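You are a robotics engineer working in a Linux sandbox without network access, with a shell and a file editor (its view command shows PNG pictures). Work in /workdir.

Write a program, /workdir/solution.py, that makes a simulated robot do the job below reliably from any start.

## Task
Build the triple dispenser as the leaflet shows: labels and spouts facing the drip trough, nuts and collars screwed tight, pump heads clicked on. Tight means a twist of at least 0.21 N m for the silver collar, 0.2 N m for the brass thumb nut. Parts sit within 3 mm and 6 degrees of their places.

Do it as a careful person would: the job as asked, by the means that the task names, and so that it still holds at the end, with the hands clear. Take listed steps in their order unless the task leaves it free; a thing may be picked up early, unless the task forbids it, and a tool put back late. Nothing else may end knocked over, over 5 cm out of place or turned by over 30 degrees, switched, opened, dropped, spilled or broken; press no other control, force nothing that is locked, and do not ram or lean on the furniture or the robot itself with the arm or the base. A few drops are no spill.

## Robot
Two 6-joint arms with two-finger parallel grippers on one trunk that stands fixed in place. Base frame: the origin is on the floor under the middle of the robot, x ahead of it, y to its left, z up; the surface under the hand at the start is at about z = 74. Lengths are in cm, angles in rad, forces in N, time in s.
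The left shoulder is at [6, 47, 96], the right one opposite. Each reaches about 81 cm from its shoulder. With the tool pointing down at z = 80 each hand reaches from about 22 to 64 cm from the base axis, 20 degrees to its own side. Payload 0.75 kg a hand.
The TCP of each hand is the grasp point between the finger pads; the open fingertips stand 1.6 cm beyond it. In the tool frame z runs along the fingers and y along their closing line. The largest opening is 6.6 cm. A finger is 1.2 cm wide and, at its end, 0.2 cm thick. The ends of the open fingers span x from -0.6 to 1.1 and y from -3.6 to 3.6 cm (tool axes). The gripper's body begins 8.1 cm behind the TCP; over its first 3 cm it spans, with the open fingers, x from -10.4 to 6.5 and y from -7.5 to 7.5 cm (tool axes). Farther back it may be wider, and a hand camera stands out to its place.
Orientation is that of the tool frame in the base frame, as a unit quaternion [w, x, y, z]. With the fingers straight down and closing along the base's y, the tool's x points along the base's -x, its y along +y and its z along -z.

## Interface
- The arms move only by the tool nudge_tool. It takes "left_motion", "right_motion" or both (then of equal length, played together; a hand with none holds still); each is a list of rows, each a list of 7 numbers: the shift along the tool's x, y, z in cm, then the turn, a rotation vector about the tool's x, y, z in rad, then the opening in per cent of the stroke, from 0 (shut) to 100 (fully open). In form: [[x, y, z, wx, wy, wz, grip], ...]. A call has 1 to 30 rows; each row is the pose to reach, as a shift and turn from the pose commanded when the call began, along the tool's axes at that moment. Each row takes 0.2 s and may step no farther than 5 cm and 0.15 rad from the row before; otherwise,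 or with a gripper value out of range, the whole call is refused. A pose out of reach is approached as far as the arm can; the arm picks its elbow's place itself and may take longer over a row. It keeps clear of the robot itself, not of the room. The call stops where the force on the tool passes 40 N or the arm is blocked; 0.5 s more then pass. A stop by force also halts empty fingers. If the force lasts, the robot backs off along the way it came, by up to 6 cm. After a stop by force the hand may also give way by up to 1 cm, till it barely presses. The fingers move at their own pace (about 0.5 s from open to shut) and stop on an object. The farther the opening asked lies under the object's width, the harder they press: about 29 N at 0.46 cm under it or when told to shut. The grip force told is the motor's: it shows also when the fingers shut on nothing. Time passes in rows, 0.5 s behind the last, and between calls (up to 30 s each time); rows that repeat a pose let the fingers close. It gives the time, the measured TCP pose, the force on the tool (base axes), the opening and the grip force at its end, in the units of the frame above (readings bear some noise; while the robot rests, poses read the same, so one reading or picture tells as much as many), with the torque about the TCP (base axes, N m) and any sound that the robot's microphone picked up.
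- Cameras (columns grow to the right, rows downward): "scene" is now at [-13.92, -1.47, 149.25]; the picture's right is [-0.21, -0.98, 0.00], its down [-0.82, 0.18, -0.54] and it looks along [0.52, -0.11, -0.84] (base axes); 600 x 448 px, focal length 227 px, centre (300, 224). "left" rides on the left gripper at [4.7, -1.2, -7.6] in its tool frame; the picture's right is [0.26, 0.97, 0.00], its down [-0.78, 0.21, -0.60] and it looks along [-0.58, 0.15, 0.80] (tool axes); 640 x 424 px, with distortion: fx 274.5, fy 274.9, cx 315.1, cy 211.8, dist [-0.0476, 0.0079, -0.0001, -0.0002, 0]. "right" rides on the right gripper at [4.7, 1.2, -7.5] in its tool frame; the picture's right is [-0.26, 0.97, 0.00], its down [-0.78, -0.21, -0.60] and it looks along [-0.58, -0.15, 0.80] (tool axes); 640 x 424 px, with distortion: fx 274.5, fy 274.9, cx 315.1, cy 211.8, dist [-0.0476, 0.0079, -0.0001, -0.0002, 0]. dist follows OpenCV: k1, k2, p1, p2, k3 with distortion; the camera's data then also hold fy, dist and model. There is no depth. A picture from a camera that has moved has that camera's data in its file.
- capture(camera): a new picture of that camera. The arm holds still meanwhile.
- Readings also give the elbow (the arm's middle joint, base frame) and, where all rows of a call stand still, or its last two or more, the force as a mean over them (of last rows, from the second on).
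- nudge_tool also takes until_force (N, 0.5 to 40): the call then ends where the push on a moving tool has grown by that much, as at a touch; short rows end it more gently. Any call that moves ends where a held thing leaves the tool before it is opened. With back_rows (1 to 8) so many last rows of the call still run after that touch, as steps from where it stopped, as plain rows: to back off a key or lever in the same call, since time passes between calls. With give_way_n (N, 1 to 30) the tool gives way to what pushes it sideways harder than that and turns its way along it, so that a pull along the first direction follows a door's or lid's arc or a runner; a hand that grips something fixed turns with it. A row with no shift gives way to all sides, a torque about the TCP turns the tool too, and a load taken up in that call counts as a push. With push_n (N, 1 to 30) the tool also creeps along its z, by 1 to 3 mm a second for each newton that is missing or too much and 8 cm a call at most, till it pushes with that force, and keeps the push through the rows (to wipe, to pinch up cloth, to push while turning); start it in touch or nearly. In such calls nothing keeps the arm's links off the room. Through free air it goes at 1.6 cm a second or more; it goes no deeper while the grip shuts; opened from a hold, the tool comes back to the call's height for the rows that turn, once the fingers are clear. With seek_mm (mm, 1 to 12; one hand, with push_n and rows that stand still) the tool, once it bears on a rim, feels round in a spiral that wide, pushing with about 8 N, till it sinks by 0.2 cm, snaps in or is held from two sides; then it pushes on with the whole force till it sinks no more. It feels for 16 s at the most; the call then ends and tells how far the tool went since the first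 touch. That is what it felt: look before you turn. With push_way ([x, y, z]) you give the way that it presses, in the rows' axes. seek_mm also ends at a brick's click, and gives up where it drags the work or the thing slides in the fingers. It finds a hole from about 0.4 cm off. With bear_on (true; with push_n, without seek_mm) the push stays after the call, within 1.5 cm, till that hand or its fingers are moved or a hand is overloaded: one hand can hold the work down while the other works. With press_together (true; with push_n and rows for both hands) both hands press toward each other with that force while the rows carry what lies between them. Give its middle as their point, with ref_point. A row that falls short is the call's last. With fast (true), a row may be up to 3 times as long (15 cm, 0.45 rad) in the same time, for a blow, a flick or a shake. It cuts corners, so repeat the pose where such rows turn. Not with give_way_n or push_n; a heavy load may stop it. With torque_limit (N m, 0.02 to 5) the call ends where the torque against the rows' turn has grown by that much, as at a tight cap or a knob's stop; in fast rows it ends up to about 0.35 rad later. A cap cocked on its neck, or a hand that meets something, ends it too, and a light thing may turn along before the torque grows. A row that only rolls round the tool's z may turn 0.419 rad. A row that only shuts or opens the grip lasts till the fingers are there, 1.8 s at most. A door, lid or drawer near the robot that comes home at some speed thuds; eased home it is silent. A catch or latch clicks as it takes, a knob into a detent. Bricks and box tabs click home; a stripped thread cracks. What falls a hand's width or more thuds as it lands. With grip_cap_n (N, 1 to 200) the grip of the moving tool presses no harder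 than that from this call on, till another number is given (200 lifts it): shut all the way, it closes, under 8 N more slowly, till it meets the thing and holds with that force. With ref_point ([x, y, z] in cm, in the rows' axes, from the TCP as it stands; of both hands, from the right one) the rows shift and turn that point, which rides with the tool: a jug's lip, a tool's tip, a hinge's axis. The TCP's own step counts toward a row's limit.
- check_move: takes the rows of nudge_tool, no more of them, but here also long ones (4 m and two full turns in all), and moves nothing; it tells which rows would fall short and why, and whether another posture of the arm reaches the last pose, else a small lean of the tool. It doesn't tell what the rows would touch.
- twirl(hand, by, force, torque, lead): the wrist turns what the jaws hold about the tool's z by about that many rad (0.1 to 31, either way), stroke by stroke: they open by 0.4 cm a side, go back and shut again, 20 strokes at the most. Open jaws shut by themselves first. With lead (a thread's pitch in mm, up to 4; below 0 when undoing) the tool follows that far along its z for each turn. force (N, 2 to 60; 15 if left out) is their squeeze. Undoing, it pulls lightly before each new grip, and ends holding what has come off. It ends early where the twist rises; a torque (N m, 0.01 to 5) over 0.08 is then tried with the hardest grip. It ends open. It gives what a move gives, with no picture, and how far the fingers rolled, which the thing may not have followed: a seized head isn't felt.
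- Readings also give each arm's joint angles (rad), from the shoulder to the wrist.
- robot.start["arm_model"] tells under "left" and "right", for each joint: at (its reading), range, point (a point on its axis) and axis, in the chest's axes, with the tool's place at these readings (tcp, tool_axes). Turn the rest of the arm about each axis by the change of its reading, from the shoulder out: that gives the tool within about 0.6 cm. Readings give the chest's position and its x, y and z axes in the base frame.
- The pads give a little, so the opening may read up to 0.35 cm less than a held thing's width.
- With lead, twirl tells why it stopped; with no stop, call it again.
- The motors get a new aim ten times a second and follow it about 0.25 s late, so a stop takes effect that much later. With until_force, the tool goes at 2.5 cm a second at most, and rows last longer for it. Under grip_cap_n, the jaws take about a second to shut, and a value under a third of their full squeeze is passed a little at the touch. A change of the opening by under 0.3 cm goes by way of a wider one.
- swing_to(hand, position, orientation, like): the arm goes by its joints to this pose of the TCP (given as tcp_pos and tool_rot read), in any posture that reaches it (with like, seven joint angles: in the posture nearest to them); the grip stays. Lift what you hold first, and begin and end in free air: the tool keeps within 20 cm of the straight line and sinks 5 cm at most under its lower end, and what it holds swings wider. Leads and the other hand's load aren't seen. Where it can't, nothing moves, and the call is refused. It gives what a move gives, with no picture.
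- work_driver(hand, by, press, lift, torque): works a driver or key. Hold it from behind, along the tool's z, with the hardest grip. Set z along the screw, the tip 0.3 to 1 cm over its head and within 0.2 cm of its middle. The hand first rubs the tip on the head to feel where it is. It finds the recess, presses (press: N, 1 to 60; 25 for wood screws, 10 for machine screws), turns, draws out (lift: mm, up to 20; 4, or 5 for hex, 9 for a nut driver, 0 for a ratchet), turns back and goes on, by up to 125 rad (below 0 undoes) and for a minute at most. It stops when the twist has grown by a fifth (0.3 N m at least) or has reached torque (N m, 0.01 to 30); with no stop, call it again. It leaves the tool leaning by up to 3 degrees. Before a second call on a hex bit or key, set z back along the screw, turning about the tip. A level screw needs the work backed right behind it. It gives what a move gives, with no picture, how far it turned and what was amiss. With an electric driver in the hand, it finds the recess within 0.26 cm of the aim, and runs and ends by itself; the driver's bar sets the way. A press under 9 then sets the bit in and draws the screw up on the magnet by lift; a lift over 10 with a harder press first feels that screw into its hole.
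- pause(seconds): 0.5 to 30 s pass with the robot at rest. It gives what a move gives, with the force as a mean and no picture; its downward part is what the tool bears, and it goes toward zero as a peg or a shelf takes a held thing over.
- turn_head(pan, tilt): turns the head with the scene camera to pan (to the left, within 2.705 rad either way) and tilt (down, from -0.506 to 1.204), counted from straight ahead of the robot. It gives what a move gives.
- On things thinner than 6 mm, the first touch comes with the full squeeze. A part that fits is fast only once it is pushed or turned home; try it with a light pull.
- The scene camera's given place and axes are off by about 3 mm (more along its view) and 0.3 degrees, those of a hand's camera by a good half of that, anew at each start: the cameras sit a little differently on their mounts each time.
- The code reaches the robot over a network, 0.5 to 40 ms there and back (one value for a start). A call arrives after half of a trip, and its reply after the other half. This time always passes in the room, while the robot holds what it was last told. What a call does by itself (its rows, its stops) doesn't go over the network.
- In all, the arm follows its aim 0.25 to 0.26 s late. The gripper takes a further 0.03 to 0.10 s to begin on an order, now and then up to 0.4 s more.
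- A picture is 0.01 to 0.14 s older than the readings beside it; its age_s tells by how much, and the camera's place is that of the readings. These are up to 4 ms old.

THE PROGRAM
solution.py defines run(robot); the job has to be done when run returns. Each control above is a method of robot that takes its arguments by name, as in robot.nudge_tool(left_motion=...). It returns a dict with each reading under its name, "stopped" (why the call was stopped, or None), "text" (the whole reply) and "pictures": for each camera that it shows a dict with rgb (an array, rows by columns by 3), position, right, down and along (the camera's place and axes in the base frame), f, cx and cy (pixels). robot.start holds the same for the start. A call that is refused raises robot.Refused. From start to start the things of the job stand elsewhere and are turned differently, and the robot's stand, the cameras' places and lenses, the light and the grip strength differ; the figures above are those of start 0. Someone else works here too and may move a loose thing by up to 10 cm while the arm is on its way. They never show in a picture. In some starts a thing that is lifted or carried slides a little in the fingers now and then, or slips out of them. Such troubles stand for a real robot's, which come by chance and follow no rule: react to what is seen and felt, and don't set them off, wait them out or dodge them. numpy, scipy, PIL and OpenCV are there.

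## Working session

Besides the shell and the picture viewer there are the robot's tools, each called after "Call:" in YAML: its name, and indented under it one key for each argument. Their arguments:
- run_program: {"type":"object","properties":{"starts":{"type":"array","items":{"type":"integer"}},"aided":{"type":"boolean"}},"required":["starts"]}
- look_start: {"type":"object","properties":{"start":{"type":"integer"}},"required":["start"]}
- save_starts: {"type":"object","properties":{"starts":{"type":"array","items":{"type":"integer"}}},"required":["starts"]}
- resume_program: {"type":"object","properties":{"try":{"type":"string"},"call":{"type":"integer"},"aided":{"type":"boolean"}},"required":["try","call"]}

Start 0 reads:
clock: 0.0
left_tcp_pos: [35.03, 3.68, 98.91]
left_tool_rot: [-0.004, 0.002, 1.0, 0.009]
left_ft_force: [0.8, -0.6, -0.5]
left_wrist_torque: [0.04, 0.03, -0.01]
left_grip_width: 6.61
left_gripper_force: 0.1
left_joint angles: [0.981, 0.637, 0.0, 0.857, -0.002, 1.667, 0.976]
left_elbow: [18.75, 28.42, 116.47]
right_tcp_pos: [31.42, -31.55, 104.0]
right_tool_rot: [-0.005, -0.001, 1.0, -0.004]
right_ft_force: [-0.2, 0.0, -0.1]
right_wrist_torque: [-0.01, 0.01, 0.01]
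right_grip_width: 6.62
right_gripper_force: 0.1
right_joint angles: [0.546, -0.192, 0.0, 1.85, 0.0, 1.497, 0.543]
right_elbow: [6.02, -46.75, 126.68]
chest position: [-0.01, -0.01, 96.01]
chest axes: [[1.0, 0.0, 0.0], [0.0, 1.0, 0.0], [0.0, 0.0, 1.0]]
head pan, tilt: [-0.213, 1.004]
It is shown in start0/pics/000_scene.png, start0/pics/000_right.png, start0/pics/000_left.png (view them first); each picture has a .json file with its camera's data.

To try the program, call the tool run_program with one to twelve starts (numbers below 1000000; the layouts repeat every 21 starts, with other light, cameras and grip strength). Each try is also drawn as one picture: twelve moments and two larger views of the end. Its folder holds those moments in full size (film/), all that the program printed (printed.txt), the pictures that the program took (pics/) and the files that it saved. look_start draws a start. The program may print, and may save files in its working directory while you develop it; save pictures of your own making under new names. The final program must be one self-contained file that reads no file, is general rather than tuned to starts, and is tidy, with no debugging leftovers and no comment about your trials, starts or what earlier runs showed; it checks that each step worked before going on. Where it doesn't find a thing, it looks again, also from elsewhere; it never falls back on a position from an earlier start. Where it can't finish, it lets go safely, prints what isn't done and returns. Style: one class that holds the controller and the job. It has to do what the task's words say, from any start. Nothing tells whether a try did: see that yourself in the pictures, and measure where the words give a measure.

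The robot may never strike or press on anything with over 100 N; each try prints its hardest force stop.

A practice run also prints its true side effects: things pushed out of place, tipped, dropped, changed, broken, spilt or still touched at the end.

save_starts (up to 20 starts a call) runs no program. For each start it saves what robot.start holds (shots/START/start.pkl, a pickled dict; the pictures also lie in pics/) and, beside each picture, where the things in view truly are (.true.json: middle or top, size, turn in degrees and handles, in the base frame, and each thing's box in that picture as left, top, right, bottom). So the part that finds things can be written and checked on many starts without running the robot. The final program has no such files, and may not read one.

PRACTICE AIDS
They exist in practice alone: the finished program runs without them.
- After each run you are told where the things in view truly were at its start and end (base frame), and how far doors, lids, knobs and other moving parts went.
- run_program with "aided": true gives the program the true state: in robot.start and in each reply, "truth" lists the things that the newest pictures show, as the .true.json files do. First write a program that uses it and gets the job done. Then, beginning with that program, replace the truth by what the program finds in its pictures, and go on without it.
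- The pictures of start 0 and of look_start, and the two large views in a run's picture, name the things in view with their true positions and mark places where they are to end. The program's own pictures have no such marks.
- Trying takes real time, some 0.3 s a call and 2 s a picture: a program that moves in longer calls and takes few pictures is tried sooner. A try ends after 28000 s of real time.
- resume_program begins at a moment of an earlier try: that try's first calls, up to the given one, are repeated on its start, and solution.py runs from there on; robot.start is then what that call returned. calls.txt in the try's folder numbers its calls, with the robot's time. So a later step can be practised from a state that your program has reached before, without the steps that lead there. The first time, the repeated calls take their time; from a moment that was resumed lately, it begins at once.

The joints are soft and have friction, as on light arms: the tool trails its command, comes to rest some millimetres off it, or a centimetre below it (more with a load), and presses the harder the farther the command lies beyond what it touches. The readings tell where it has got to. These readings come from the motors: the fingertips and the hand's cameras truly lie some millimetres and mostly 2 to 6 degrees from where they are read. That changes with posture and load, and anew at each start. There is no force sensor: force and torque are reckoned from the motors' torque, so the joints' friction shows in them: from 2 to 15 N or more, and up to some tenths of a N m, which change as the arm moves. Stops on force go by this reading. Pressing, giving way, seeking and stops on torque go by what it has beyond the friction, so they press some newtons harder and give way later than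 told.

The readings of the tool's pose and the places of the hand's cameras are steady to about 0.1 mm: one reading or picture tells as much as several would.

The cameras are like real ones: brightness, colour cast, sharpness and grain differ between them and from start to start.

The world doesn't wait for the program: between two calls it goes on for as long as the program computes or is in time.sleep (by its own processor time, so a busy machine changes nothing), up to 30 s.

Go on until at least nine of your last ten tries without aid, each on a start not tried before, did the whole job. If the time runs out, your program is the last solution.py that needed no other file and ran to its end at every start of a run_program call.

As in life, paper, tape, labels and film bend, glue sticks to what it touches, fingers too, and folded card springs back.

```bash
cd /workdir; ls -laR . | head -50; for f in start0/pics/*.json; do echo $f; cat $f; echo; done; nproc; free -g; python3 -c "import cv2, scipy, numpy; print(cv2.__version__, scipy.__version__, numpy.__version__)"
```

```text
.:
total 16
drwxr-xr-x  4 agent agent 4096 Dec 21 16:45 .
drwxr-xr-x 22 root  root  4096 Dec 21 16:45 ..
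drwxr-xr-x  2 agent agent 4096 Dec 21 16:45 pics
drwxr-xr-x  3 agent agent 4096 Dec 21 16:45 start0

./pics:
total 8
drwxr-xr-x 2 agent agent 4096 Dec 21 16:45 .
drwxr-xr-x 4 agent agent 4096 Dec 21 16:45 ..

./start0:
total 12
drwxr-xr-x 3 agent agent 4096 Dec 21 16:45 .
drwxr-xr-x 4 agent agent 4096 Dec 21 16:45 ..
drwxr-xr-x 2 agent agent 4096 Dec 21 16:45 pics

./start0/pics:
total 1032
drwxr-xr-x 2 agent agent   4096 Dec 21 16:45 .
drwxr-xr-x 3 agent agent   4096 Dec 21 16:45 ..
-rw-r--r-- 1 agent agent    274 Jan  1  1970 000_left.json
-rw-r--r-- 1 agent agent 338140 Jan  1  1970 000_left.png
-rw-r--r-- 1 agent agent    279 Jan  1  1970 000_right.json
-rw-r--r-- 1 agent agent 336942 Jan  1  1970 000_right.png
-rw-r--r-- 1 agent agent    196 Jan  1  1970 000_scene.json
-rw-r--r-- 1 agent agent 354336 Jan  1  1970 000_scene.png
start0/pics/000_left.json
{"position": [30.37, 2.3, 106.47], "right": [-0.2514, 0.9677, 0.0177], "down": [0.7817, 0.1922, 0.5933], "along": [0.5708, 0.1631, -0.8047], "f": 274.5, "cx": 315.1, "cy": 211.8, "fy": 274.9, "dist": [-0.0476, 0.0079, -0.0001, -0.0002, 0], "model": "radial", "age_s": 0.106}
start0/pics/000_right.json
{"position": [26.78, -30.26, 111.63], "right": [0.2542, 0.9671, -0.0099], "down": [0.7818, -0.1995, 0.5906], "along": [0.5692, -0.1579, -0.8069], "f": 274.5, "cx": 315.1, "cy": 211.8, "fy": 274.9, "dist": [-0.0476, 0.0079, -0.0001, -0.0002, 0], "model": "radial", "age_s": 0.105}
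start0/pics/000_scene.json
{"position": [-13.92, -1.47, 149.25], "right": [-0.2118, -0.9773, 0.0], "down": [-0.8247, 0.1787, -0.5367], "along": [0.5245, -0.1137, -0.8438], "f": 226.8, "cx": 300.0, "cy": 224.0, "age_s": 0.1}
2
               total        used        free      shared  buff/cache   available
Mem:               3           0           3           0           0           3
Swap:              0           0           0
4.12.0 1.16.1 2.3.5
```

View /workdir/start0/pics/000_scene.png

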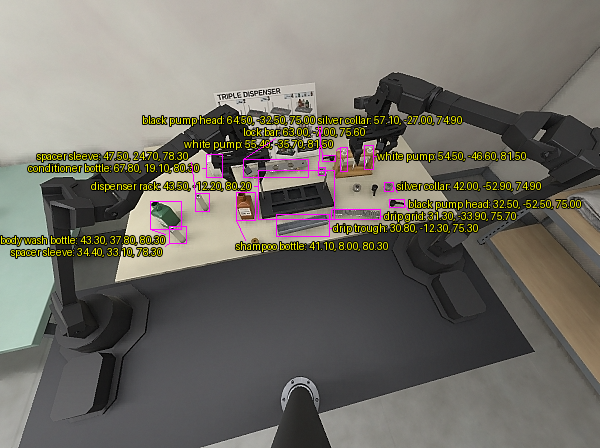

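View /workdir/start0/pics/000_right.png

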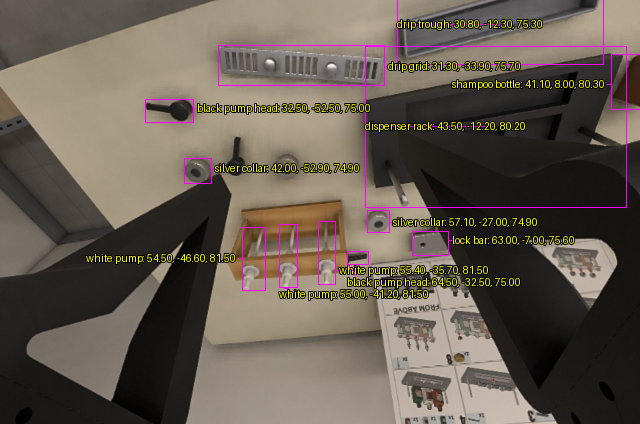

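View /workdir/start0/pics/000_left.png

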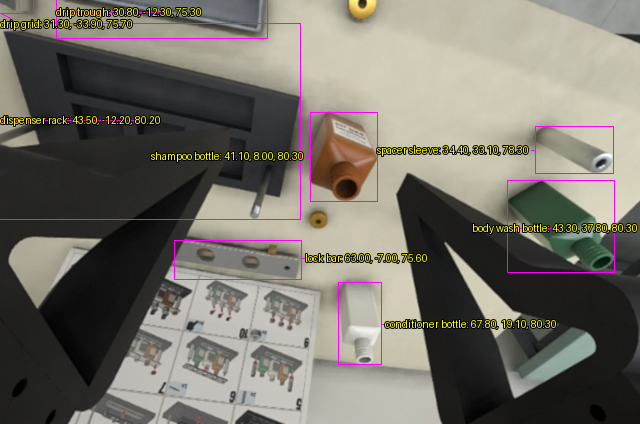

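Call:
save_starts:
  starts: [0,1,2,3,4,5,6,7,8,9,10,11,12,13,14,15,16,17,18,19]

```text
shots/0: start.pkl, pics/000_scene.true.json, pics/000_right.true.json, pics/000_left.true.json
shots/1: start.pkl, pics/000_scene.true.json, pics/000_right.true.json, pics/000_left.true.json
shots/2: start.pkl, pics/000_scene.true.json, pics/000_right.true.json, pics/000_left.true.json
shots/3: start.pkl, pics/000_scene.true.json, pics/000_right.true.json, pics/000_left.true.json
shots/4: start.pkl, pics/000_scene.true.json, pics/000_right.true.json, pics/000_left.true.json
shots/5: start.pkl, pics/000_scene.true.json, pics/000_right.true.json, pics/000_left.true.json
shots/6: start.pkl, pics/000_scene.true.json, pics/000_right.true.json, pics/000_left.true.json
shots/7: start.pkl, pics/000_scene.true.json, pics/000_right.true.json, pics/000_left.true.json
shots/8: start.pkl, pics/000_scene.true.json, pics/000_right.true.json, pics/000_left.true.json
shots/9: start.pkl, pics/000_scene.true.json, pics/000_right.true.json, pics/000_left.true.json
shots/10: start.pkl, pics/000_scene.true.json, pics/000_right.true.json, pics/000_left.true.json
shots/11: start.pkl, pics/000_scene.true.json, pics/000_right.true.json, pics/000_left.true.json
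shots/12: start.pkl, pics/000_scene.true.json, pics/000_right.true.json, pics/000_left.true.json
shots/13: start.pkl, pics/000_scene.true.json, pics/000_right.true.json, pics/000_left.true.json
shots/14: start.pkl, pics/000_scene.true.json, pics/000_right.true.json, pics/000_left.true.json
shots/15: start.pkl, pics/000_scene.true.json, pics/000_right.true.json, pics/000_left.true.json
shots/16: start.pkl, pics/000_scene.true.json, pics/000_right.true.json, pics/000_left.true.json
shots/17: start.pkl, pics/000_scene.true.json, pics/000_right.true.json, pics/000_left.true.json
shots/18: start.pkl, pics/000_scene.true.json, pics/000_right.true.json, pics/000_left.true.json
shots/19: start.pkl, pics/000_scene.true.json, pics/000_right.true.json, pics/000_left.true.json
```

Call:
look_start:
  start: 1

```text
clock: 0.0
left_tcp_pos: [33.35, 11.52, 103.66]
left_tool_rot: [-0.005, 0.002, 1.0, 0.005]
left_ft_force: [-0.9, -0.1, -0.2]
left_wrist_torque: [0.01, -0.06, 0.05]
left_grip_width: 6.6
left_gripper_force: 0.1
left_joint angles: [0.913, 0.321, 0.0, 1.215, 0.003, 1.621, 0.908]
left_elbow: [15.11, 34.82, 122.6]
right_tcp_pos: [26.48, -11.39, 107.89]
right_tool_rot: [-0.003, -0.002, 1.0, -0.005]
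right_ft_force: [-0.1, -0.1, -0.4]
right_wrist_torque: [0.0, -0.01, 0.0]
right_grip_width: 6.58
right_gripper_force: 0.0
right_joint angles: [1.049, 0.19, 0.0, 1.264, 0.002, 1.702, 1.044]
right_elbow: [11.76, -37.2, 124.17]
chest position: [0.01, 0.01, 95.99]
chest axes: [[1.0, 0.0, 0.0], [0.0, 1.0, 0.0], [0.0, 0.0, 1.0]]
head pan, tilt: [0.089, 0.888]
pictures: runs/002_start1/pics/000_scene.png, runs/002_start1/pics/000_right.png, runs/002_start1/pics/000_left.png
```

```bash
cd /workdir; ls shots/0 shots/0/pics; cat shots/0/pics/000_scene.true.json; python3 -c "
import pickle
s=pickle.load(open('shots/0/start.pkl','rb'))
for k,v in s.items():
    if k=='pictures':
        for c,p in v.items(): print(c,{a:(b if a!='rgb' else b.shape) for a,b in p.items()})
    else: print(k,repr(v))
"
```

```text
shots/0:
pics
start.pkl

shots/0/pics:
000_left.json
000_left.png
000_left.true.json
000_right.json
000_right.png
000_right.true.json
000_scene.json
000_scene.png
000_scene.true.json
{"time_s": 0.0, "things": [{"name": "dispenser rack", "centre": [43.5, -12.2, 80.2], "size": [29.6, 12.5, 12.5], "yaw": -90.0, "tilt": 0, "foot_top_z": [74.0, 86.5], "box": [258, 170, 334, 219]}, {"name": "shampoo bottle", "centre": [41.1, 8.0, 80.3], "size": [5.2, 5.2, 12.6], "yaw": -99.0, "tilt": 0, "foot_top_z": [74.0, 86.6], "box": [236, 192, 255, 220]}, {"name": "white pump", "centre": [55.4, -35.7, 81.5], "size": [2.5, 2.5, 12.9], "yaw": 86.0, "tilt": 0, "foot_top_z": [75.1, 88.0], "box": [340, 147, 347, 171]}, {"name": "conditioner bottle", "centre": [67.8, 19.1, 80.3], "size": [5.2, 5.2, 12.6], "yaw": -175.0, "tilt": 0, "foot_top_z": [74.0, 86.6], "box": [206, 154, 222, 177]}, {"name": "white pump", "centre": [55.0, -41.2, 81.5], "size": [2.5, 2.5, 12.9], "yaw": 86.0, "tilt": 0, "foot_top_z":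 [75.1, 88.0]}, {"name": "body wash bottle", "centre": [43.3, 37.8, 80.3], "size": [5.2, 5.2, 12.6], "yaw": -125.0, "tilt": 0, "foot_top_z": [74.0, 86.6], "box": [150, 201, 181, 229]}, {"name": "white pump", "centre": [54.5, -46.6, 81.5], "size": [2.5, 2.5, 12.9], "yaw": 86.0, "tilt": 0, "foot_top_z": [75.1, 88.0], "box": [364, 145, 373, 169]}, {"name": "spacer sleeve", "centre": [34.4, 33.1, 78.3], "size": [2.1, 2.1, 8.6], "yaw": 102.0, "tilt": 0, "foot_top_z": [74.0, 82.6], "box": [169, 226, 186, 243]}, {"name": "spacer sleeve", "centre": [47.5, 24.7, 78.3], "size": [2.1, 2.1, 8.6], "yaw": 85.0, "tilt": 0, "foot_top_z": [74.0, 82.6], "box": [195, 193, 209, 211]}, {"name": "lock bar", "centre": [63.0, -7.0, 75.6], "size": [29.2, 4.4, 0.5], "yaw": -89.0, "tilt": 0, "foot_top_z": [75.4, 75.9], "box": [243, 159, 308, 177]}, {"name": "drip trough", "centre": [30.8, -12.3, 75.3], "size": [20.0, 3.6, 2.6], "yaw": -87.0, "tilt": 0, "foot_top_z": [74.0, 76.6], "box": [276, 214, 329, 236]}, {"name": "drip grid", "centre": [31.3, -33.9, 75.7], "size": [19.0, 2.8, 3.4], "yaw": -106.0, "tilt": 0, "foot_top_z": [74.0, 77.4], "box": [331, 209, 380, 219]}, {"name": "silver collar", "centre": [57.1, -27.0, 74.9], "size": [3.3, 3.3, 1.8], "yaw": -100.0, "tilt": 0, "foot_top_z": [74.0, 75.8], "box": [318, 167, 325, 175]}, {"name": "black pump head", "centre": [64.5, -32.5, 75.0], "size": [2.4, 5.8, 2.0], "yaw": 179.0, "tilt": 0, "foot_top_z": [74.0, 76.0], "box": [322, 155, 335, 161]}, {"name": "silver collar", "centre": [42.0, -52.9, 74.9], "size": [3.3, 3.3, 1.8], "yaw": -157.0, "tilt": 0, "foot_top_z": [74.0, 75.8], "box": [384, 182, 393, 191]}, {"name": "black pump head", "centre": [32.5, -52.5, 75.0], "size": [2.4, 5.8, 2.0], "yaw": -21.0, "tilt": 0, "foot_top_z": [74.0, 76.0], "box":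 [389, 199, 404, 207]}]}stopped None
text 'clock: 0.0\nleft_tcp_pos: [35.03, 3.68, 98.91]\nleft_tool_rot: [-0.004, 0.002, 1.0, 0.009]\nleft_ft_force: [0.8, -0.6, -0.5]\nleft_wrist_torque: [0.04, 0.03, -0.01]\nleft_grip_width: 6.61\nleft_gripper_force: 0.1\nleft_joint angles: [0.981, 0.637, 0.0, 0.857, -0.002, 1.667, 0.976]\nleft_elbow: [18.75, 28.42, 116.47]\nright_tcp_pos: [31.42, -31.55, 104.0]\nright_tool_rot: [-0.005, -0.001, 1.0, -0.004]\nright_ft_force: [-0.2, 0.0, -0.1]\nright_wrist_torque: [-0.01, 0.01, 0.01]\nright_grip_width: 6.62\nright_gripper_force: 0.1\nright_joint angles: [0.546, -0.192, 0.0, 1.85, 0.0, 1.497, 0.543]\nright_elbow: [6.02, -46.75, 126.68]\nchest position: [-0.01, -0.01, 96.01]\nchest axes: [[1.0, 0.0, 0.0], [0.0, 1.0, 0.0], [0.0, 0.0, 1.0]]\nhead pan, tilt: [-0.213, 1.004]'
clock 0.0
left_tcp_pos [35.03, 3.68, 98.91]
left_tool_rot [-0.004, 0.002, 1.0, 0.009]
left_ft_force [0.8, -0.6, -0.5]
left_wrist_torque [0.04, 0.03, -0.01]
left_grip_width 6.61
left_gripper_force 0.1
left_joint angles [0.981, 0.637, 0.0, 0.857, -0.002, 1.667, 0.976]
left_elbow [18.75, 28.42, 116.47]
right_tcp_pos [31.42, -31.55, 104.0]
right_tool_rot [-0.005, -0.001, 1.0, -0.004]
right_ft_force [-0.2, 0.0, -0.1]
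right_wrist_torque [-0.01, 0.01, 0.01]
right_grip_width 6.62
right_gripper_force 0.1
right_joint angles [0.546, -0.192, 0.0, 1.85, 0.0, 1.497, 0.543]
right_elbow [6.02, -46.75, 126.68]
chest position [-0.01, -0.01, 96.01]
chest axes [[1.0, 0.0, 0.0], [0.0, 1.0, 0.0], [0.0, 0.0, 1.0]]
head pan, tilt [-0.213, 1.004]
scene {'position': array([-13.92,  -1.47, 149.25]), 'right': array([-0.2118, -0.9773,  0.    ]), 'down': array([-0.8247,  0.1787, -0.5367]), 'along': array([ 0.5245, -0.1137, -0.8438]), 'f': 226.8, 'cx': 300.0, 'cy': 224.0, 'age_s': 0.1, 'rgb': (448, 600, 3)}
right {'position': array([ 26.78, -30.26, 111.63]), 'right': array([ 0.2542,  0.9671, -0.0099]), 'down': array([ 0.7818, -0.1995,  0.5906]), 'along': array([ 0.5692, -0.1579, -0.8069]), 'f': 274.5, 'cx': 315.1, 'cy': 211.8, 'fy': 274.9, 'dist': array([-0.0476,  0.0079, -0.0001, -0.0002,  0.    ]), 'model': 'radial', 'age_s': 0.105, 'rgb': (424, 640, 3)}
left {'position': array([ 30.37,   2.3 , 106.47]), 'right': array([-0.2514,  0.9677,  0.0177]), 'down': array([0.7817, 0.1922, 0.5933]), 'along': array([ 0.5708,  0.1631, -0.8047]), 'f': 274.5, 'cx': 315.1, 'cy': 211.8, 'fy': 274.9, 'dist': array([-0.0476,  0.0079, -0.0001, -0.0002,  0.    ]), 'model': 'radial', 'age_s': 0.106, 'rgb': (424, 640, 3)}
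arm_model {'left': {'at': [0.9807, 0.63687, 0.0, 0.85731, -0.00105, 1.66679, 0.97546], 'range': [[-3.05433, 3.05433], [-1.81514, 1.22173], [0.0, 0.0], [0.03491, 3.10669], [-3.05433, 3.05433], [-1.8326, 2.19911], [-3.05433, 3.05433]], 'point': [[6.0, 47.0, -4.81], [6.0, 47.0, 0.0], [6.0, 47.0, 0.0], [18.59, 28.2, 20.58], [29.69, 11.63, 22.11], [35.24, 3.35, 22.87], [35.13, 3.52, 12.4]], 'axis': [[0.0, 0.0, -1.0], [0.8309, 0.5565, 0.0], [0.0, 0.0, 0.0], [0.8309, 0.5565, 0.0], [-0.5549, 0.8284, -0.0765], [0.8308, 0.5566, 0.001], [0.01, -0.0167, 0.9998]], 'slides': [False, False, False, False, False, False, False], 'tcp': [35.05, 3.68, 2.9], 'tool_axes': [[-0.9999, 0.0043, 0.0092], [0.0044, 0.9999, 0.0167], [-0.0092, 0.0167, -0.9998]]}, 'right': {'at': [0.54611, -0.19234, 0.0, 1.85005, 0.0, 1.49749, 0.54297], 'range': [[-3.05433, 3.05433], [-1.81514, 1.22173], [0.0, 0.0], [0.03491, 3.10669], [-3.05433, 3.05433], [-1.8326, 2.19911], [-3.05433, 3.05433]], 'point': [[6.0, -47.0, -4.8], [6.0, -47.0, 0.0], [6.0, -47.0, 0.0], [6.1, -46.94, 30.59], [23.12, -36.59, 28.85], [31.64, -31.42, 27.98], [31.51, -31.49, 17.51]], 'axis': [[0.0, 0.0, 1.0], [-0.5194, 0.8546, 0.0], [0.0, 0.0, 0.0], [-0.5194, 0.8546, 0.0], [0.8513, 0.5174, -0.0869], [-0.5194, 0.8546, 0.0001], [-0.0117, -0.007, -0.9999]], 'slides': [False, False, False, False, False, False, False], 'tcp': [31.41, -31.56, 8.01], 'tool_axes': [[-0.9999, -0.0022, 0.0109], [-0.0023, 1.0, -0.007], [-0.0109, -0.007, -0.9999]]}}
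```

View /workdir/shots/0/pics/000_scene.png

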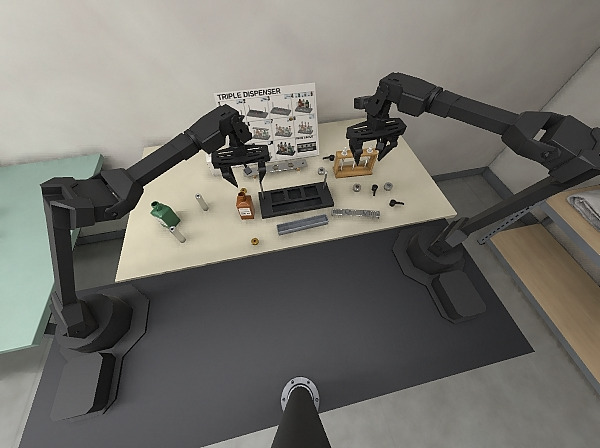

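```bash
cd /workdir; mkdir -p v; cat > sheet.py <<'E'
import cv2,numpy as np,sys
ims=[]
for s in range(int(sys.argv[1]),int(sys.argv[2])):
    im=cv2.imread(f'shots/{s}/pics/000_scene.png')[40:320,90:510]
    im=cv2.resize(im,None,fx=1.5,fy=1.5,interpolation=cv2.INTER_CUBIC)
    cv2.putText(im,str(s),(5,25),0,0.8,(0,0,255),2)
    ims.append(im)
while len(ims)%3: ims.append(ims[0]*0)
cv2.imwrite('v/sheet.png',np.vstack([np.hstack(ims[i:i+3]) for i in range(0,len(ims),3)]))
E
python3 sheet.py 0 9
python3 - <<'E'
import json
for s in range(20):
    T={}
    for c in ['scene','left','right']:
        for t in json.load(open(f'/workdir/shots/{s}/pics/000_{c}.true.json'))['things']:
            T[(t['name'],tuple(t['centre']))]=t
    print('==',s,len(T))
    print('; '.join(f"{k[0].split()[-1] if 'bottle' not in k[0] else k[0].split()[0]} {k[1][0]:.0f},{k[1][1]:.0f},{t['yaw']:.0f}" for k,t in sorted(T.items())))
E
```

```text
== 0 16
head 32,-52,-21; head 64,-32,179; body 43,38,-125; conditioner 68,19,-175; rack 44,-12,-90; grid 31,-34,-106; trough 31,-12,-87; bar 63,-7,-89; shampoo 41,8,-99; collar 42,-53,-157; collar 57,-27,-100; sleeve 34,33,102; sleeve 48,25,85; pump 54,-47,86; pump 55,-41,86; pump 55,-36,86
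== 1 16
head 42,-28,20; head 43,-17,-90; body 34,22,171; conditioner 60,37,-7; rack 52,4,-92; grid 36,-24,-84; trough 30,6,92; bar 66,7,-88; shampoo 44,28,1; collar 37,-9,128; collar 40,-1,-155; sleeve 34,33,125; sleeve 50,31,117; pump 51,-31,83; pump 52,-25,83; pump 53,-20,83
== 2 16
head 40,-41,-60; head 51,-35,160; body 34,28,-122; conditioner 58,43,165; rack 46,7,-92; grid 32,-29,-77; trough 33,2,-97; bar 58,7,-83; shampoo 44,29,175; collar 27,17,23; collar 48,-12,-115; sleeve 30,40,125; sleeve 49,35,105; pump 56,-26,82; pump 56,-20,82; pump 57,-15,82
== 3 16
head 36,-55,151; head 38,-37,34; body 56,9,123; conditioner 30,24,-154; rack 46,-13,83; grid 28,-46,-94; trough 31,-21,-70; bar 61,-13,-90; shampoo 33,3,-49; collar 34,-45,-79; collar 62,-33,-95; sleeve 38,11,61; sleeve 42,30,53; pump 51,-39,98; pump 52,-45,98; pump 52,-50,98
== 4 16
head 35,-16,106; head 57,-10,90; body 48,28,96; conditioner 39,53,-166; rack 45,6,-93; grid 40,-43,-8; trough 32,0,87; bar 59,9,-100; shampoo 29,29,4; collar 33,-25,-169; collar 44,-20,-77; sleeve 35,34,109; sleeve 46,34,51; pump 54,-31,81; pump 55,-26,81; pump 56,-20,81
== 5 16
head 32,-34,24; head 39,-26,-155; body 67,23,107; conditioner 37,37,132; rack 53,-1,-93; grid 32,-48,77; trough 39,-10,70; bar 68,-15,-91; shampoo 33,6,103; collar 44,-41,80; collar 57,-25,-42; sleeve 39,17,83; sleeve 47,28,74; pump 55,-49,61; pump 58,-45,61; pump 60,-40,61
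== 6 16
head 52,-49,-14; head 65,-51,-18; body 64,24,-65; conditioner 26,18,166; rack 48,-1,-87; grid 38,-28,113; trough 35,6,-78; bar 61,-5,-89; shampoo 61,15,-13; collar 58,-25,3; collar 70,-34,-29; sleeve 29,35,69; sleeve 35,37,81; pump 49,-39,83; pump 50,-34,83; pump 50,-28,83
== 7 16
head 35,-41,8; head 42,-16,46; body 51,28,-167; conditioner 31,17,-133; rack 47,4,-93; grid 28,-23,-84; trough 32,-0,65; bar 61,9,-85; shampoo 31,44,14; collar 37,-33,66; collar 65,-26,-92; sleeve 32,34,105; sleeve 45,33,116; pump 57,-31,88; pump 57,-25,88; pump 57,-20,88
== 8 16
head 26,-1,-36; head 38,-30,-154; body 51,13,3; conditioner 36,15,-145; rack 46,-9,-86; grid 33,-45,128; trough 33,-6,-91; bar 60,-3,-83; shampoo 63,28,-1; collar 31,-25,45; collar 60,-35,-119; sleeve 33,27,103; sleeve 47,24,91; pump 47,-30,109; pump 49,-35,109; pump 51,-40,109
== 9 16
head 28,-41,-2; head 46,-30,-50; body 39,32,-72; conditioner 48,47,82; rack 52,2,-95; grid 44,-43,166; trough 39,14,-93; bar 64,7,-90; shampoo 63,27,-109; collar 35,-31,104; collar 71,-29,-86; sleeve 46,29,86; sleeve 56,36,90; pump 54,-19,91; pump 54,-25,91; pump 55,-30,91
== 10 16
head 30,-24,137; head 72,-28,-98; body 51,17,114; conditioner 47,39,30; rack 47,-5,95; grid 32,-40,109; trough 33,-8,-87; bar 64,-2,-85; shampoo 32,8,-169; collar 27,-5,176; collar 42,-31,172; sleeve 38,38,128; sleeve 46,30,118; pump 57,-45,87; pump 57,-39,87; pump 58,-34,87
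== 11 16
head 30,-21,-5; head 49,-15,93; body 38,35,33; conditioner 58,28,175; rack 46,3,83; grid 38,-38,156; trough 32,11,-93; bar 61,8,-97; shampoo 45,24,-81; collar 61,-16,58; collar 68,-16,0; sleeve 27,46,79; sleeve 51,34,86; pump 57,-24,93; pump 57,-30,93; pump 58,-35,93
== 12 16
head 37,-34,13; head 52,-48,-138; body 46,36,-6; conditioner 54,47,-104; rack 42,6,101; grid 29,-31,-93; trough 36,-15,178; bar 59,4,-85; shampoo 62,47,25; collar 43,-36,102; collar 51,-17,81; sleeve 34,44,123; sleeve 38,35,58; pump 52,-38,72; pump 54,-33,72; pump 56,-27,72
== 13 16
head 31,-10,-5; head 43,-44,76; body 57,48,58; conditioner 49,35,57; rack 48,0,-96; grid 34,-26,-96; trough 36,-0,-93; bar 62,-3,-78; shampoo 62,20,-145; collar 44,-35,-109; collar 69,-23,11; sleeve 42,32,126; sleeve 58,32,109; pump 58,-35,80; pump 58,-29,80; pump 59,-24,80
== 14 16
head 34,-24,25; head 37,-37,151; body 46,17,162; conditioner 60,20,25; rack 47,-6,-92; grid 26,-32,-92; trough 31,5,-77; bar 59,-2,-87; shampoo 36,34,-114; collar 31,-12,53; collar 57,-27,3; sleeve 47,39,81; sleeve 48,25,83; pump 68,-34,81; pump 69,-28,81; pump 70,-23,81
== 15 16
head 46,-22,-163; head 62,-50,-7; body 61,28,-175; conditioner 33,20,86; rack 48,1,-94; grid 34,-26,92; trough 34,-3,-88; bar 62,4,-94; shampoo 71,28,5; collar 48,-34,145; collar 60,-21,85; sleeve 45,37,123; sleeve 46,30,99; pump 67,-30,81; pump 68,-24,81; pump 69,-19,81
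== 16 16
head 33,-44,-104; head 60,-53,36; body 42,14,9; conditioner 32,20,101; rack 42,-12,-100; grid 38,-56,165; trough 30,-9,95; bar 60,-8,-90; shampoo 52,12,67; collar 38,-34,-159; collar 51,-37,141; sleeve 33,28,68; sleeve 43,22,94; pump 59,-30,98; pump 60,-35,98; pump 60,-41,98
== 17 16
head 41,-52,-52; head 51,-41,-178; body 61,15,103; conditioner 30,12,-152; rack 44,-9,-97; grid 35,-37,22; trough 31,-5,-90; bar 60,-7,-92; shampoo 41,19,160; collar 31,-19,-78; collar 49,-31,41; sleeve 41,38,102; sleeve 44,30,101; pump 57,-40,87; pump 58,-34,87; pump 58,-29,87
== 18 16
head 49,-33,21; head 53,-21,38; body 48,39,166; conditioner 56,21,52; rack 53,-0,-89; grid 34,-29,-99; trough 36,2,62; bar 65,4,-89; shampoo 36,48,83; collar 32,-12,-9; collar 56,-28,71; sleeve 42,39,113; sleeve 46,28,61; pump 64,-37,86; pump 64,-31,86; pump 65,-26,86
== 19 16
head 40,-39,-22; head 51,-55,90; body 51,39,-96; conditioner 28,15,-17; rack 44,-8,-89; grid 27,-38,-87; trough 32,-7,-88; bar 55,-9,-86; shampoo 44,16,159; collar 32,-21,23; collar 37,-29,-111; sleeve 33,26,97; sleeve 38,34,74; pump 60,-40,86; pump 60,-35,86; pump 61,-29,86
```

View /workdir/v/sheet.png

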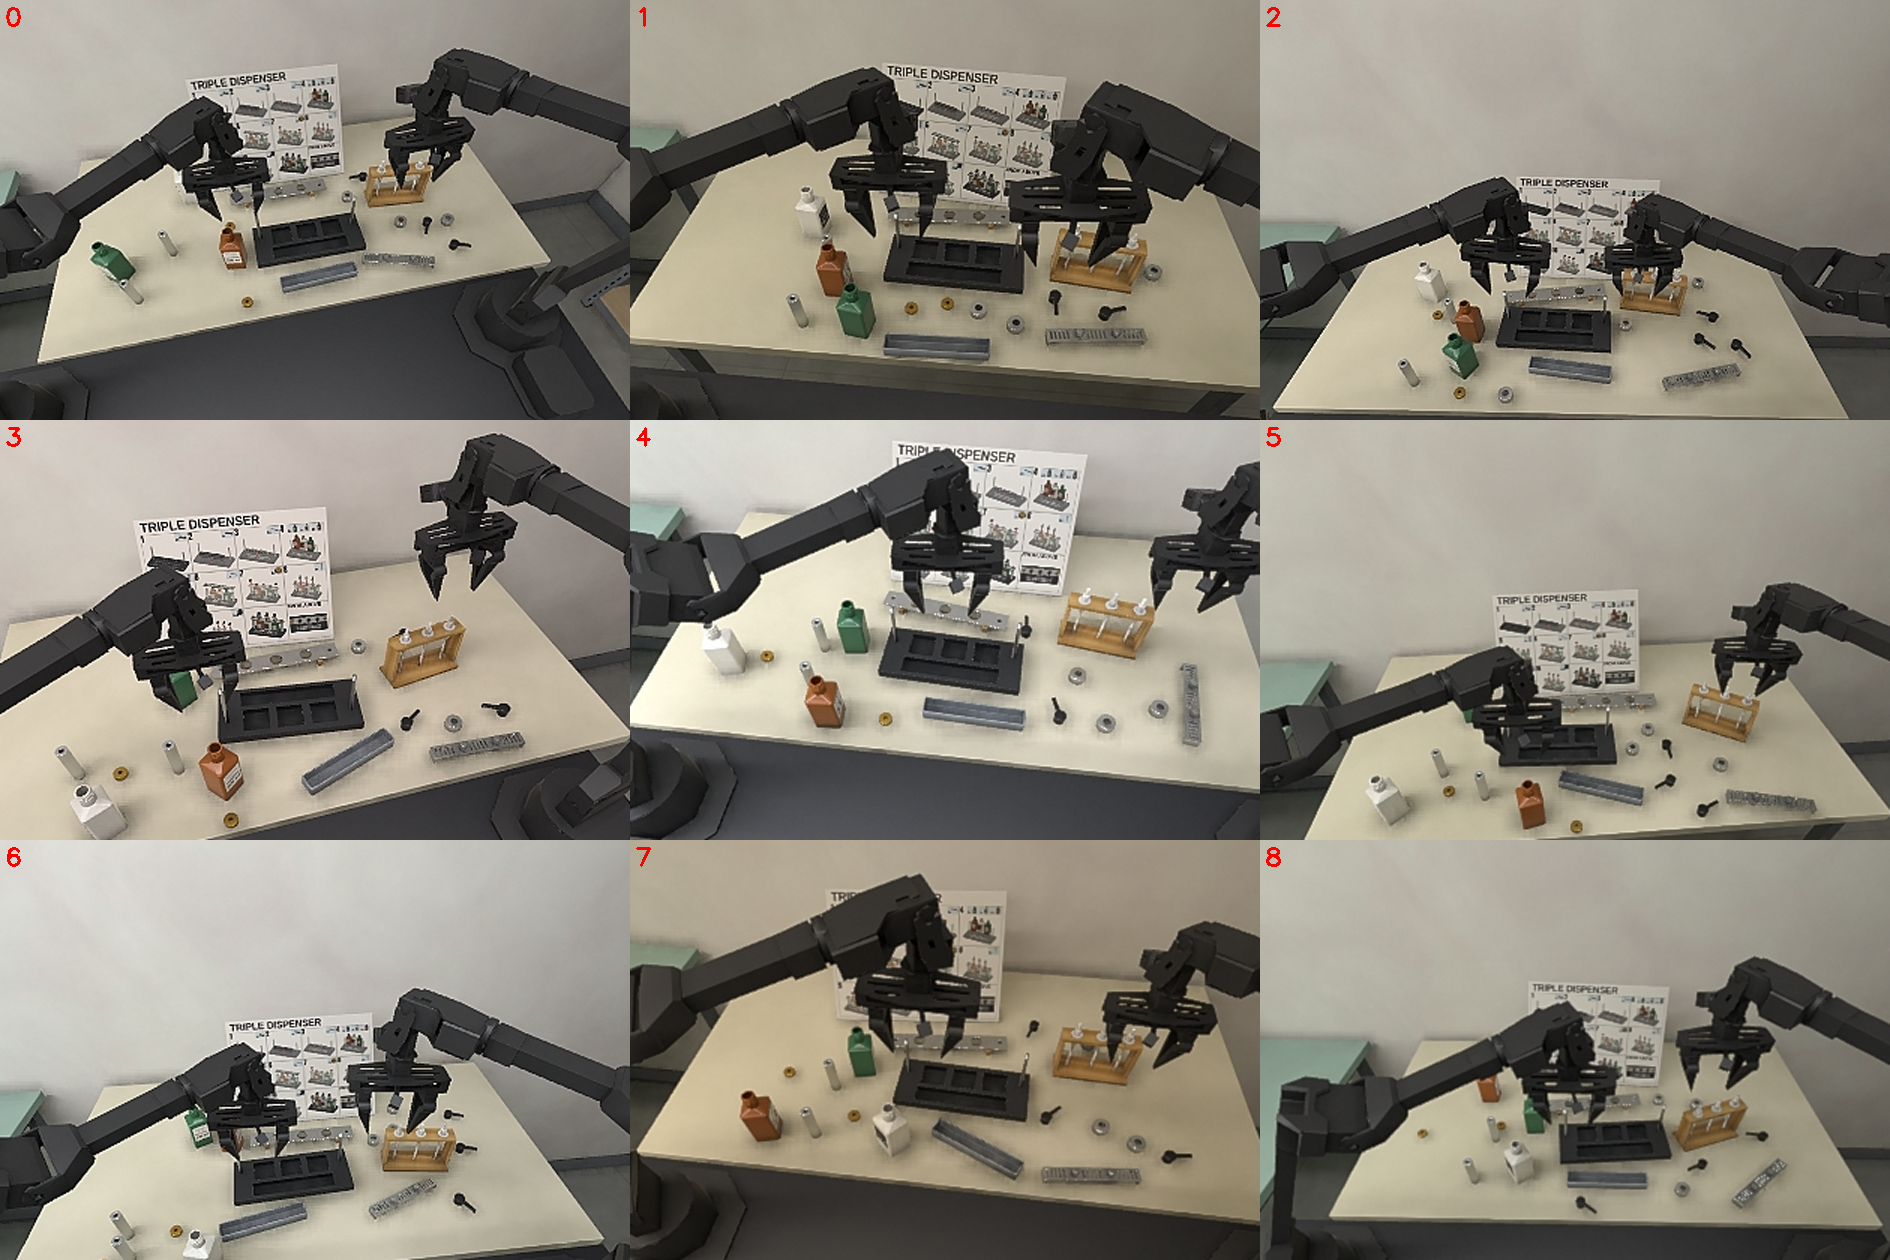

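```bash
cd /workdir; cat > solution.py <<'E'
import numpy as np, time
from scipy.spatial.transform import Rotation as Rot
def q(R):
    x,y,z,w=Rot.from_matrix(R).as_quat(); return [float(w),float(x),float(y),float(z)]
DOWN=np.diag([-1.,1,-1])
def run(robot):
    def sw(h,p,R):
        t=time.time()
        try:
            r=robot.swing_to(hand=h,position=[float(a) for a in p],orientation=q(R)); print(r['text'],time.time()-t)
        except robot.Refused as e: print('refused',e)
    def cap(h):
        t=time.time()
        r=robot.capture(camera=h); print(r['text'],time.time()-t, r.keys())
        return r
    sw('left',[35,40,105],DOWN)
    sw('right',[35,-40,105],DOWN)
    cap('scene')
    # camera looks along tool (-.58,+-.15,.8); pitch the tool forward
    for p,pitch in [([52,-8,102],35),([60,-14,100],35),([60,-14,92],40),([60,-2,100],35),([60,-2,92],40),([60,6,100],35),([60,6,94],40)]:
        R=Rot.from_euler('z',8,degrees=True).as_matrix()@Rot.from_euler('y',-pitch,degrees=True).as_matrix()@DOWN
        sw('right',p,R)
        r=cap('right')
        print(r.get('truth'))
    cap('scene')
E
```

```text
(no output)
```

Call:
run_program:
  starts: [0]
  aided: true

```text
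start 0: the program ran to its end; ended at 9 s after 18 calls; force stops 0; side effects: none; picture: runs/003_start0/film.png
truly, at the start (base frame, cm): dispenser rack middle [43.5, -12.2, 80.2], turned -90.0 degrees; shampoo bottle middle [41.1, 8.0, 80.3], turned -99.0 degrees; white pump middle [55.4, -35.7, 81.5], turned 86.0 degrees; conditioner bottle middle [67.8, 19.1, 80.3], turned -175.0 degrees; white pump middle [55.0, -41.2, 81.5], turned 86.0 degrees; body wash bottle middle [43.3, 37.8, 80.3], turned -125.0 degrees; white pump middle [54.5, -46.6, 81.5], turned 86.0 degrees; spacer sleeve middle [34.4, 33.1, 78.3], turned 102.0 degrees; spacer sleeve middle [47.5, 24.7, 78.3], turned 85.0 degrees; lock bar middle [63.0, -7.0, 75.6], turned -89.0 degrees; drip trough middle [30.8, -12.3, 75.3], turned -87.0 degrees; drip grid middle [31.3, -33.9, 75.7], turned -106.0 degrees; silver collar middle [57.1, -27.0, 74.9], turned -100.0 degrees; black pump head middle [64.5, -32.5, 75.0], turned 179.0 degrees; silver collar middle [42.0, -52.9, 74.9], turned -157.0 degrees; black pump head middle [32.5, -52.5, 75.0], turned -21.0 degrees
truly, at the end (base frame, cm): dispenser rack middle [43.5, -12.2, 80.2], turned -90.0 degrees; shampoo bottle middle [41.1, 8.0, 80.3], turned -99.0 degrees; white pump middle [55.4, -35.7, 81.5], turned 86.0 degrees; conditioner bottle middle [67.8, 19.1, 80.3], turned -175.0 degrees; white pump middle [55.0, -41.2, 81.5], turned 86.0 degrees; body wash bottle middle [43.3, 37.8, 80.3], turned -125.0 degrees; white pump middle [54.5, -46.6, 81.5], turned 86.0 degrees; spacer sleeve middle [34.4, 33.1, 78.3], turned 102.0 degrees; spacer sleeve middle [47.5, 24.7, 78.3], turned 85.0 degrees; lock bar middle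 [63.0, -7.0, 75.6], turned -89.0 degrees; drip trough middle [30.8, -12.3, 75.3], turned -87.0 degrees; drip grid middle [31.3, -33.9, 75.7], turned -106.0 degrees; black pump head middle [64.5, -32.5, 75.0], turned 179.0 degrees; brass thumb nut middle [27.6, 6.6, 74.7], turned 98.0 degrees; brass thumb nut middle [53.0, 8.6, 74.7], turned 27.0 degrees; bar rest middle [63.0, -7.0, 74.7], turned -89.0 degrees
tre': [32.5, -52.5, 75.0], 'size': [2.4, 5.8, 2.0], 'yaw': -21.0, 'tilt': 0, 'foot_top_z': [74.0, 76.0]}]
refused it found no way there; nothing moved
taken 0.6764287948608398 dict_keys(['stopped', 'text', 'taken', 'truth', 'pictures'])
[{'name': 'dispenser rack', 'centre': [43.5, -12.2, 80.2], 'size': [29.6, 12.5, 12.5], 'yaw': -90.0, 'tilt': 0, 'foot_top_z': [74.0, 86.5]}, {'name': 'shampoo bottle', 'centre': [41.1, 8.0, 80.3], 'size': [5.2, 5.2, 12.6], 'yaw': -99.0, 'tilt': 0, 'foot_top_z': [74.0, 86.6]}, {'name': 'white pump', 'centre': [55.4, -35.7, 81.5], 'size': [2.5, 2.5, 12.9], 'yaw': 86.0, 'tilt': 0, 'foot_top_z': [75.1, 88.0]}, {'name': 'conditioner bottle', 'centre': [67.8, 19.1, 80.3], 'size': [5.2, 5.2, 12.6], 'yaw': -175.0, 'tilt': 0, 'foot_top_z': [74.0, 86.6]}, {'name': 'white pump', 'centre': [55.0, -41.2, 81.5], 'size': [2.5, 2.5, 12.9], 'yaw': 86.0, 'tilt': 0, 'foot_top_z': [75.1, 88.0]}, {'name': 'body wash bottle', 'centre': [43.3, 37.8, 80.3], 'size': [5.2, 5.2, 12.6], 'yaw': -125.0, 'tilt': 0, 'foot_top_z': [74.0, 86.6]}, {'name': 'white pump', 'centre': [54.5, -46.6, 81.5], 'size': [2.5, 2.5, 12.9], 'yaw': 86.0, 'tilt': 0, 'foot_top_z': [75.1, 88.0]}, {'name': 'spacer sleeve', 'centre': [34.4, 33.1, 78.3], 'size': [2.1, 2.1, 8.6], 'yaw': 102.0, 'tilt': 0, 'foot_top_z': [74.0, 82.6]}, {'name': 'spacer sleeve', 'centre': [47.5, 24.7, 78.3],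 'size': [2.1, 2.1, 8.6], 'yaw': 85.0, 'tilt': 0, 'foot_top_z': [74.0, 82.6]}, {'name': 'lock bar', 'centre': [63.0, -7.0, 75.6], 'size': [29.2, 4.4, 0.5], 'yaw': -89.0, 'tilt': 0, 'foot_top_z': [75.4, 75.9]}, {'name': 'drip trough', 'centre': [30.8, -12.3, 75.3], 'size': [20.0, 3.6, 2.6], 'yaw': -87.0, 'tilt': 0, 'foot_top_z': [74.0, 76.6]}, {'name': 'drip grid', 'centre': [31.3, -33.9, 75.7], 'size': [19.0, 2.8, 3.4], 'yaw': -106.0, 'tilt': 0, 'foot_top_z': [74.0, 77.4]}, {'name': 'silver collar', 'centre': [57.1, -27.0, 74.9], 'size': [3.3, 3.3, 1.8], 'yaw': -100.0, 'tilt': 0, 'foot_top_z': [74.0, 75.8]}, {'name': 'black pump head', 'centre': [64.5, -32.5, 75.0], 'size': [2.4, 5.8, 2.0], 'yaw': 179.0, 'tilt': 0, 'foot_top_z': [74.0, 76.0]}, {'name': 'silver collar', 'centre': [42.0, -52.9, 74.9], 'size': [3.3, 3.3, 1.8], 'yaw': -157.0, 'tilt': 0, 'foot_top_z': [74.0, 75.8]}, {'name': 'black pump head', 'centre': [32.5, -52.5, 75.0], 'size': [2.4, 5.8, 2.0], 'yaw': -21.0, 'tilt': 0, 'foot_top_z': [74.0, 76.0]}]
taken 0.4866976737976074 dict_keys(['stopped', 'text', 'taken', 'truth', 'pictures'])
```

```bash
cd /workdir/runs/003_start0; ls . pics film; cut -c1-200 printed.txt | head -120; cat calls.txt
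```

```text
.:
calls.txt
film
film.png
pics
printed.txt
solution.py

film:
00_0s.png
01_0s.png
02_3s.png
03_3s.png
04_3s.png
05_9s.png
06_9s.png
07_9s.png
08_9s.png
09_9s.png
10_9s.png
11_9s.png

pics:
000_left.json
000_left.png
000_right.json
000_right.png
000_scene.json
000_scene.png
003_scene.json
003_scene.png
005_right.json
005_right.png
007_right.json
007_right.png
009_right.json
009_right.png
011_right.json
011_right.png
014_right.json
014_right.png
016_right.json
016_right.png
018_right.json
018_right.png
019_scene.json
019_scene.png
clock: 1.9
left_tcp_pos: [35.12, 39.86, 104.43]
left_tool_rot: [-0.01, -0.001, 1.0, 0.003]
left_ft_force: [3.9, -1.3, 2.0]
left_wrist_torque: [-0.02, 0.11, 0.01]
left_grip_width: 6.61
left_gripper_force: 0.0
left_joint angles: [0.241, -0.18, 0.0, 1.824, 0.0, 1.52, 0.241]
left_elbow: [6.63, 47.0, 126.38]
right_tcp_pos: [31.42, -31.54, 104.0]
right_tool_rot: [-0.005, -0.001, 1.0, -0.004]
right_ft_force: [-0.9, -0.1, -0.6]
right_wrist_torque: [0.0, -0.03, 0.04]
right_grip_width: 6.62
right_gripper_force: 0.0
right_joint angles: [0.546, -0.192, 0.0, 1.85, 0.0, 1.497, 0.543]
right_elbow: [6.02, -46.75, 126.68]
chest position: [-0.01, -0.01, 96.01]
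chest axes: [[1.0, 0.0001, 0.0], [-0.0001, 1.0, 0.0], [0.0, 0.0, 1.0]]
head pan, tilt: [-0.213, 1.004] 1.1348166465759277
clock: 3.0
left_tcp_pos: [35.09, 39.86, 104.44]
left_tool_rot: [-0.01, -0.001, 1.0, 0.003]
left_ft_force: [4.8, -0.7, 1.4]
left_wrist_torque: [-0.02, 0.11, 0.01]
left_grip_width: 6.61
left_gripper_force: 0.0
left_joint angles: [0.241, -0.182, 0.0, 1.824, 0.0, 1.52, 0.241]
left_elbow: [6.19, 47.03, 126.63]
right_tcp_pos: [34.78, -39.97, 104.41]
right_tool_rot: [-0.01, -0.001, 1.0, -0.002]
right_ft_force: [-2.4, -0.1, -2.1]
right_wrist_torque: [0.07, -0.11, -0.02]
right_grip_width: 6.62
right_gripper_force: 0.0
right_joint angles: [0.239, -0.194, 0.0, 1.838, 0.002, 1.517, 0.237]
right_elbow: [5.99, -46.93, 126.4]
chest position: [-0.01, -0.01, 96.01]
chest axes: [[1.0, 0.0, 0.0], [0.0, 1.0, 0.0], [0.0, 0.0, 1.0]]
head pan, tilt: [-0.213, 1.004] 0.6337997913360596
taken 1.1064231395721436 dict_keys(['stopped', 'text', 'taken', 'truth', 'pictures'])
clock: 4.7
left_tcp_pos: [35.07, 39.89, 104.43]
left_tool_rot: [-0.01, -0.001, 1.0, 0.003]
left_ft_force: [3.8, -0.5, 1.0]
left_wrist_torque: [0.0, 0.08, 0.04]
left_grip_width: 6.61
left_gripper_force: 0.0
left_joint angles: [0.241, -0.182, 0.0, 1.826, 0.0, 1.52, 0.241]
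left_elbow: [6.19, 47.03, 126.63]
right_tcp_pos: [51.6, -8.04, 100.89]
right_tool_rot: [0.288, -0.07, 0.955, 0.013]
right_ft_force: [-4.8, -3.7, -1.5]
right_wrist_torque: [-0.03, 0.11, -0.07]
right_grip_width: 6.62
right_gripper_force: 0.0
right_joint angles: [0.827, 0.569, 0.0, 1.019, -0.41, 1.124, 0.777]
right_elbow: [20.23, -31.43, 117.86]
chest position: [-0.01, -0.01, 96.01]
chest axes: [[1.0, 0.0001, 0.0], [-0.0001, 1.0, 0.0], [0.0, 0.0, 1.0]]
head pan, tilt: [-0.213, 1.004] 0.9284694194793701
taken 1.0833971500396729 dict_keys(['stopped', 'text', 'taken', 'truth', 'pictures'])
[{'name': 'dispenser rack', 'centre': [43.5, -12.2, 80.2], 'size': [29.6, 12.5, 12.5], 'yaw': -90.0, 'tilt': 0, 'foot_top_z': [74.0, 86.5]}, {'name': 'shampoo bottle', 'centre': [41.1, 8.0, 80.3], 'si
clock: 5.7
left_tcp_pos: [35.06, 39.88, 104.42]
left_tool_rot: [-0.01, -0.001, 1.0, 0.003]
left_ft_force: [3.7, 0.0, 1.4]
left_wrist_torque: [-0.02, 0.07, 0.0]
left_grip_width: 6.61
left_gripper_force: 0.1
left_joint angles: [0.241, -0.182, 0.0, 1.826, 0.0, 1.52, 0.241]
left_elbow: [6.19, 47.03, 126.63]
right_tcp_pos: [60.06, -14.87, 98.89]
right_tool_rot: [0.288, -0.06, 0.956, 0.01]
right_ft_force: [-5.7, -4.0, -1.8]
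right_wrist_torque: [-0.1, 0.1, -0.04]
right_grip_width: 6.62
right_gripper_force: 0.1
right_joint angles: [0.625, 0.661, 0.0, 0.925, -0.325, 1.059, 0.585]
right_elbow: [24.61, -33.28, 116.18]
chest position: [-0.01, -0.01, 96.01]
chest axes: [[1.0, 0.0, 0.0], [0.0, 1.0, 0.0], [0.0, 0.0, 1.0]]
head pan, tilt: [-0.213, 1.004] 0.6227049827575684
taken 1.0120739936828613 dict_keys(['stopped', 'text', 'taken', 'truth', 'pictures'])
[{'name': 'dispenser rack', 'centre': [43.5, -12.2, 80.2], 'size': [29.6, 12.5, 12.5], 'yaw': -90.0, 'tilt': 0, 'foot_top_z': [74.0, 86.5]}, {'name': 'shampoo bottle', 'centre': [41.1, 8.0, 80.3], 'si
clock: 6.8
left_tcp_pos: [35.05, 39.88, 104.42]
left_tool_rot: [-0.01, -0.001, 1.0, 0.003]
left_ft_force: [3.2, -0.3, 1.6]
left_wrist_torque: [0.02, 0.05, 0.02]
left_grip_width: 6.61
left_gripper_force: 0.0
left_joint angles: [0.241, -0.183, 0.0, 1.826, 0.0, 1.52, 0.241]
left_elbow: [6.19, 47.03, 126.63]
right_tcp_pos: [59.93, -14.17, 91.32]
right_tool_rot: [0.336, -0.065, 0.94, 0.02]
right_ft_force: [2.4, 0.7, 1.8]
right_wrist_torque: [-0.03, 0.05, -0.08]
right_grip_width: 6.62
right_gripper_force: 0.1
right_joint angles: [0.646, 0.667, 0.0, 1.211, -0.501, 0.709, 0.799]
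right_elbow: [24.4, -32.9, 115.93]
chest position: [-0.01, -0.01, 96.01]
chest axes: [[1.0, 0.0, 0.0], [0.0, 1.0, 0.0], [0.0, 0.0, 1.0]]
head pan, tilt: [-0.213, 1.004] 0.6754000186920166
taken 0.9673621654510498 dict_keys(['stopped', 'text', 'taken', 'truth', 'pictures'])
[{'name': 'dispenser rack', 'centre': [43.5, -12.2, 80.2], 'size': [29.6, 12.5, 12.5], 'yaw': -90.0, 'tilt': 0, 'foot_top_z': [74.0, 86.5]}, {'name': 'shampoo bottle', 'centre': [41.1, 8.0, 80.3], 'si
refused it found no way there; nothing moved
taken 0.7399265766143799 dict_keys(['stopped', 'text', 'taken', 'truth', 'pictures'])
[{'name': 'dispenser rack', 'centre': [43.5, -12.2, 80.2], 'size': [29.6, 12.5, 12.5], 'yaw': -90.0, 'tilt': 0, 'foot_top_z': [74.0, 86.5]}, {'name': 'shampoo bottle', 'centre': [41.1, 8.0, 80.3], 'si
clock: 8.8
left_tcp_pos: [35.03, 39.89, 104.41]
left_tool_rot: [-0.01, -0.001, 1.0, 0.003]
left_ft_force: [3.8, -1.3, 0.7]
left_wrist_torque: [-0.03, 0.04, -0.02]
left_grip_width: 6.61
left_gripper_force: 0.1
left_joint angles: [0.241, -0.183, 0.0, 1.827, 0.0, 1.52, 0.241]
left_elbow: [6.19, 47.03, 126.63]
right_tcp_pos: [59.66, -2.2, 90.77]
1 1.9 s swing_to
2 3.0 s swing_to
3 3.0 s capture
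4 4.7 s swing_to
5 4.7 s capture
6 5.7 s swing_to
7 5.7 s capture
8 6.8 s swing_to
9 6.8 s capture
10 6.9 s capture
11 8.8 s swing_to
12 8.8 s capture
13 8.9 s capture
14 8.9 s capture
15 9.0 s capture
```

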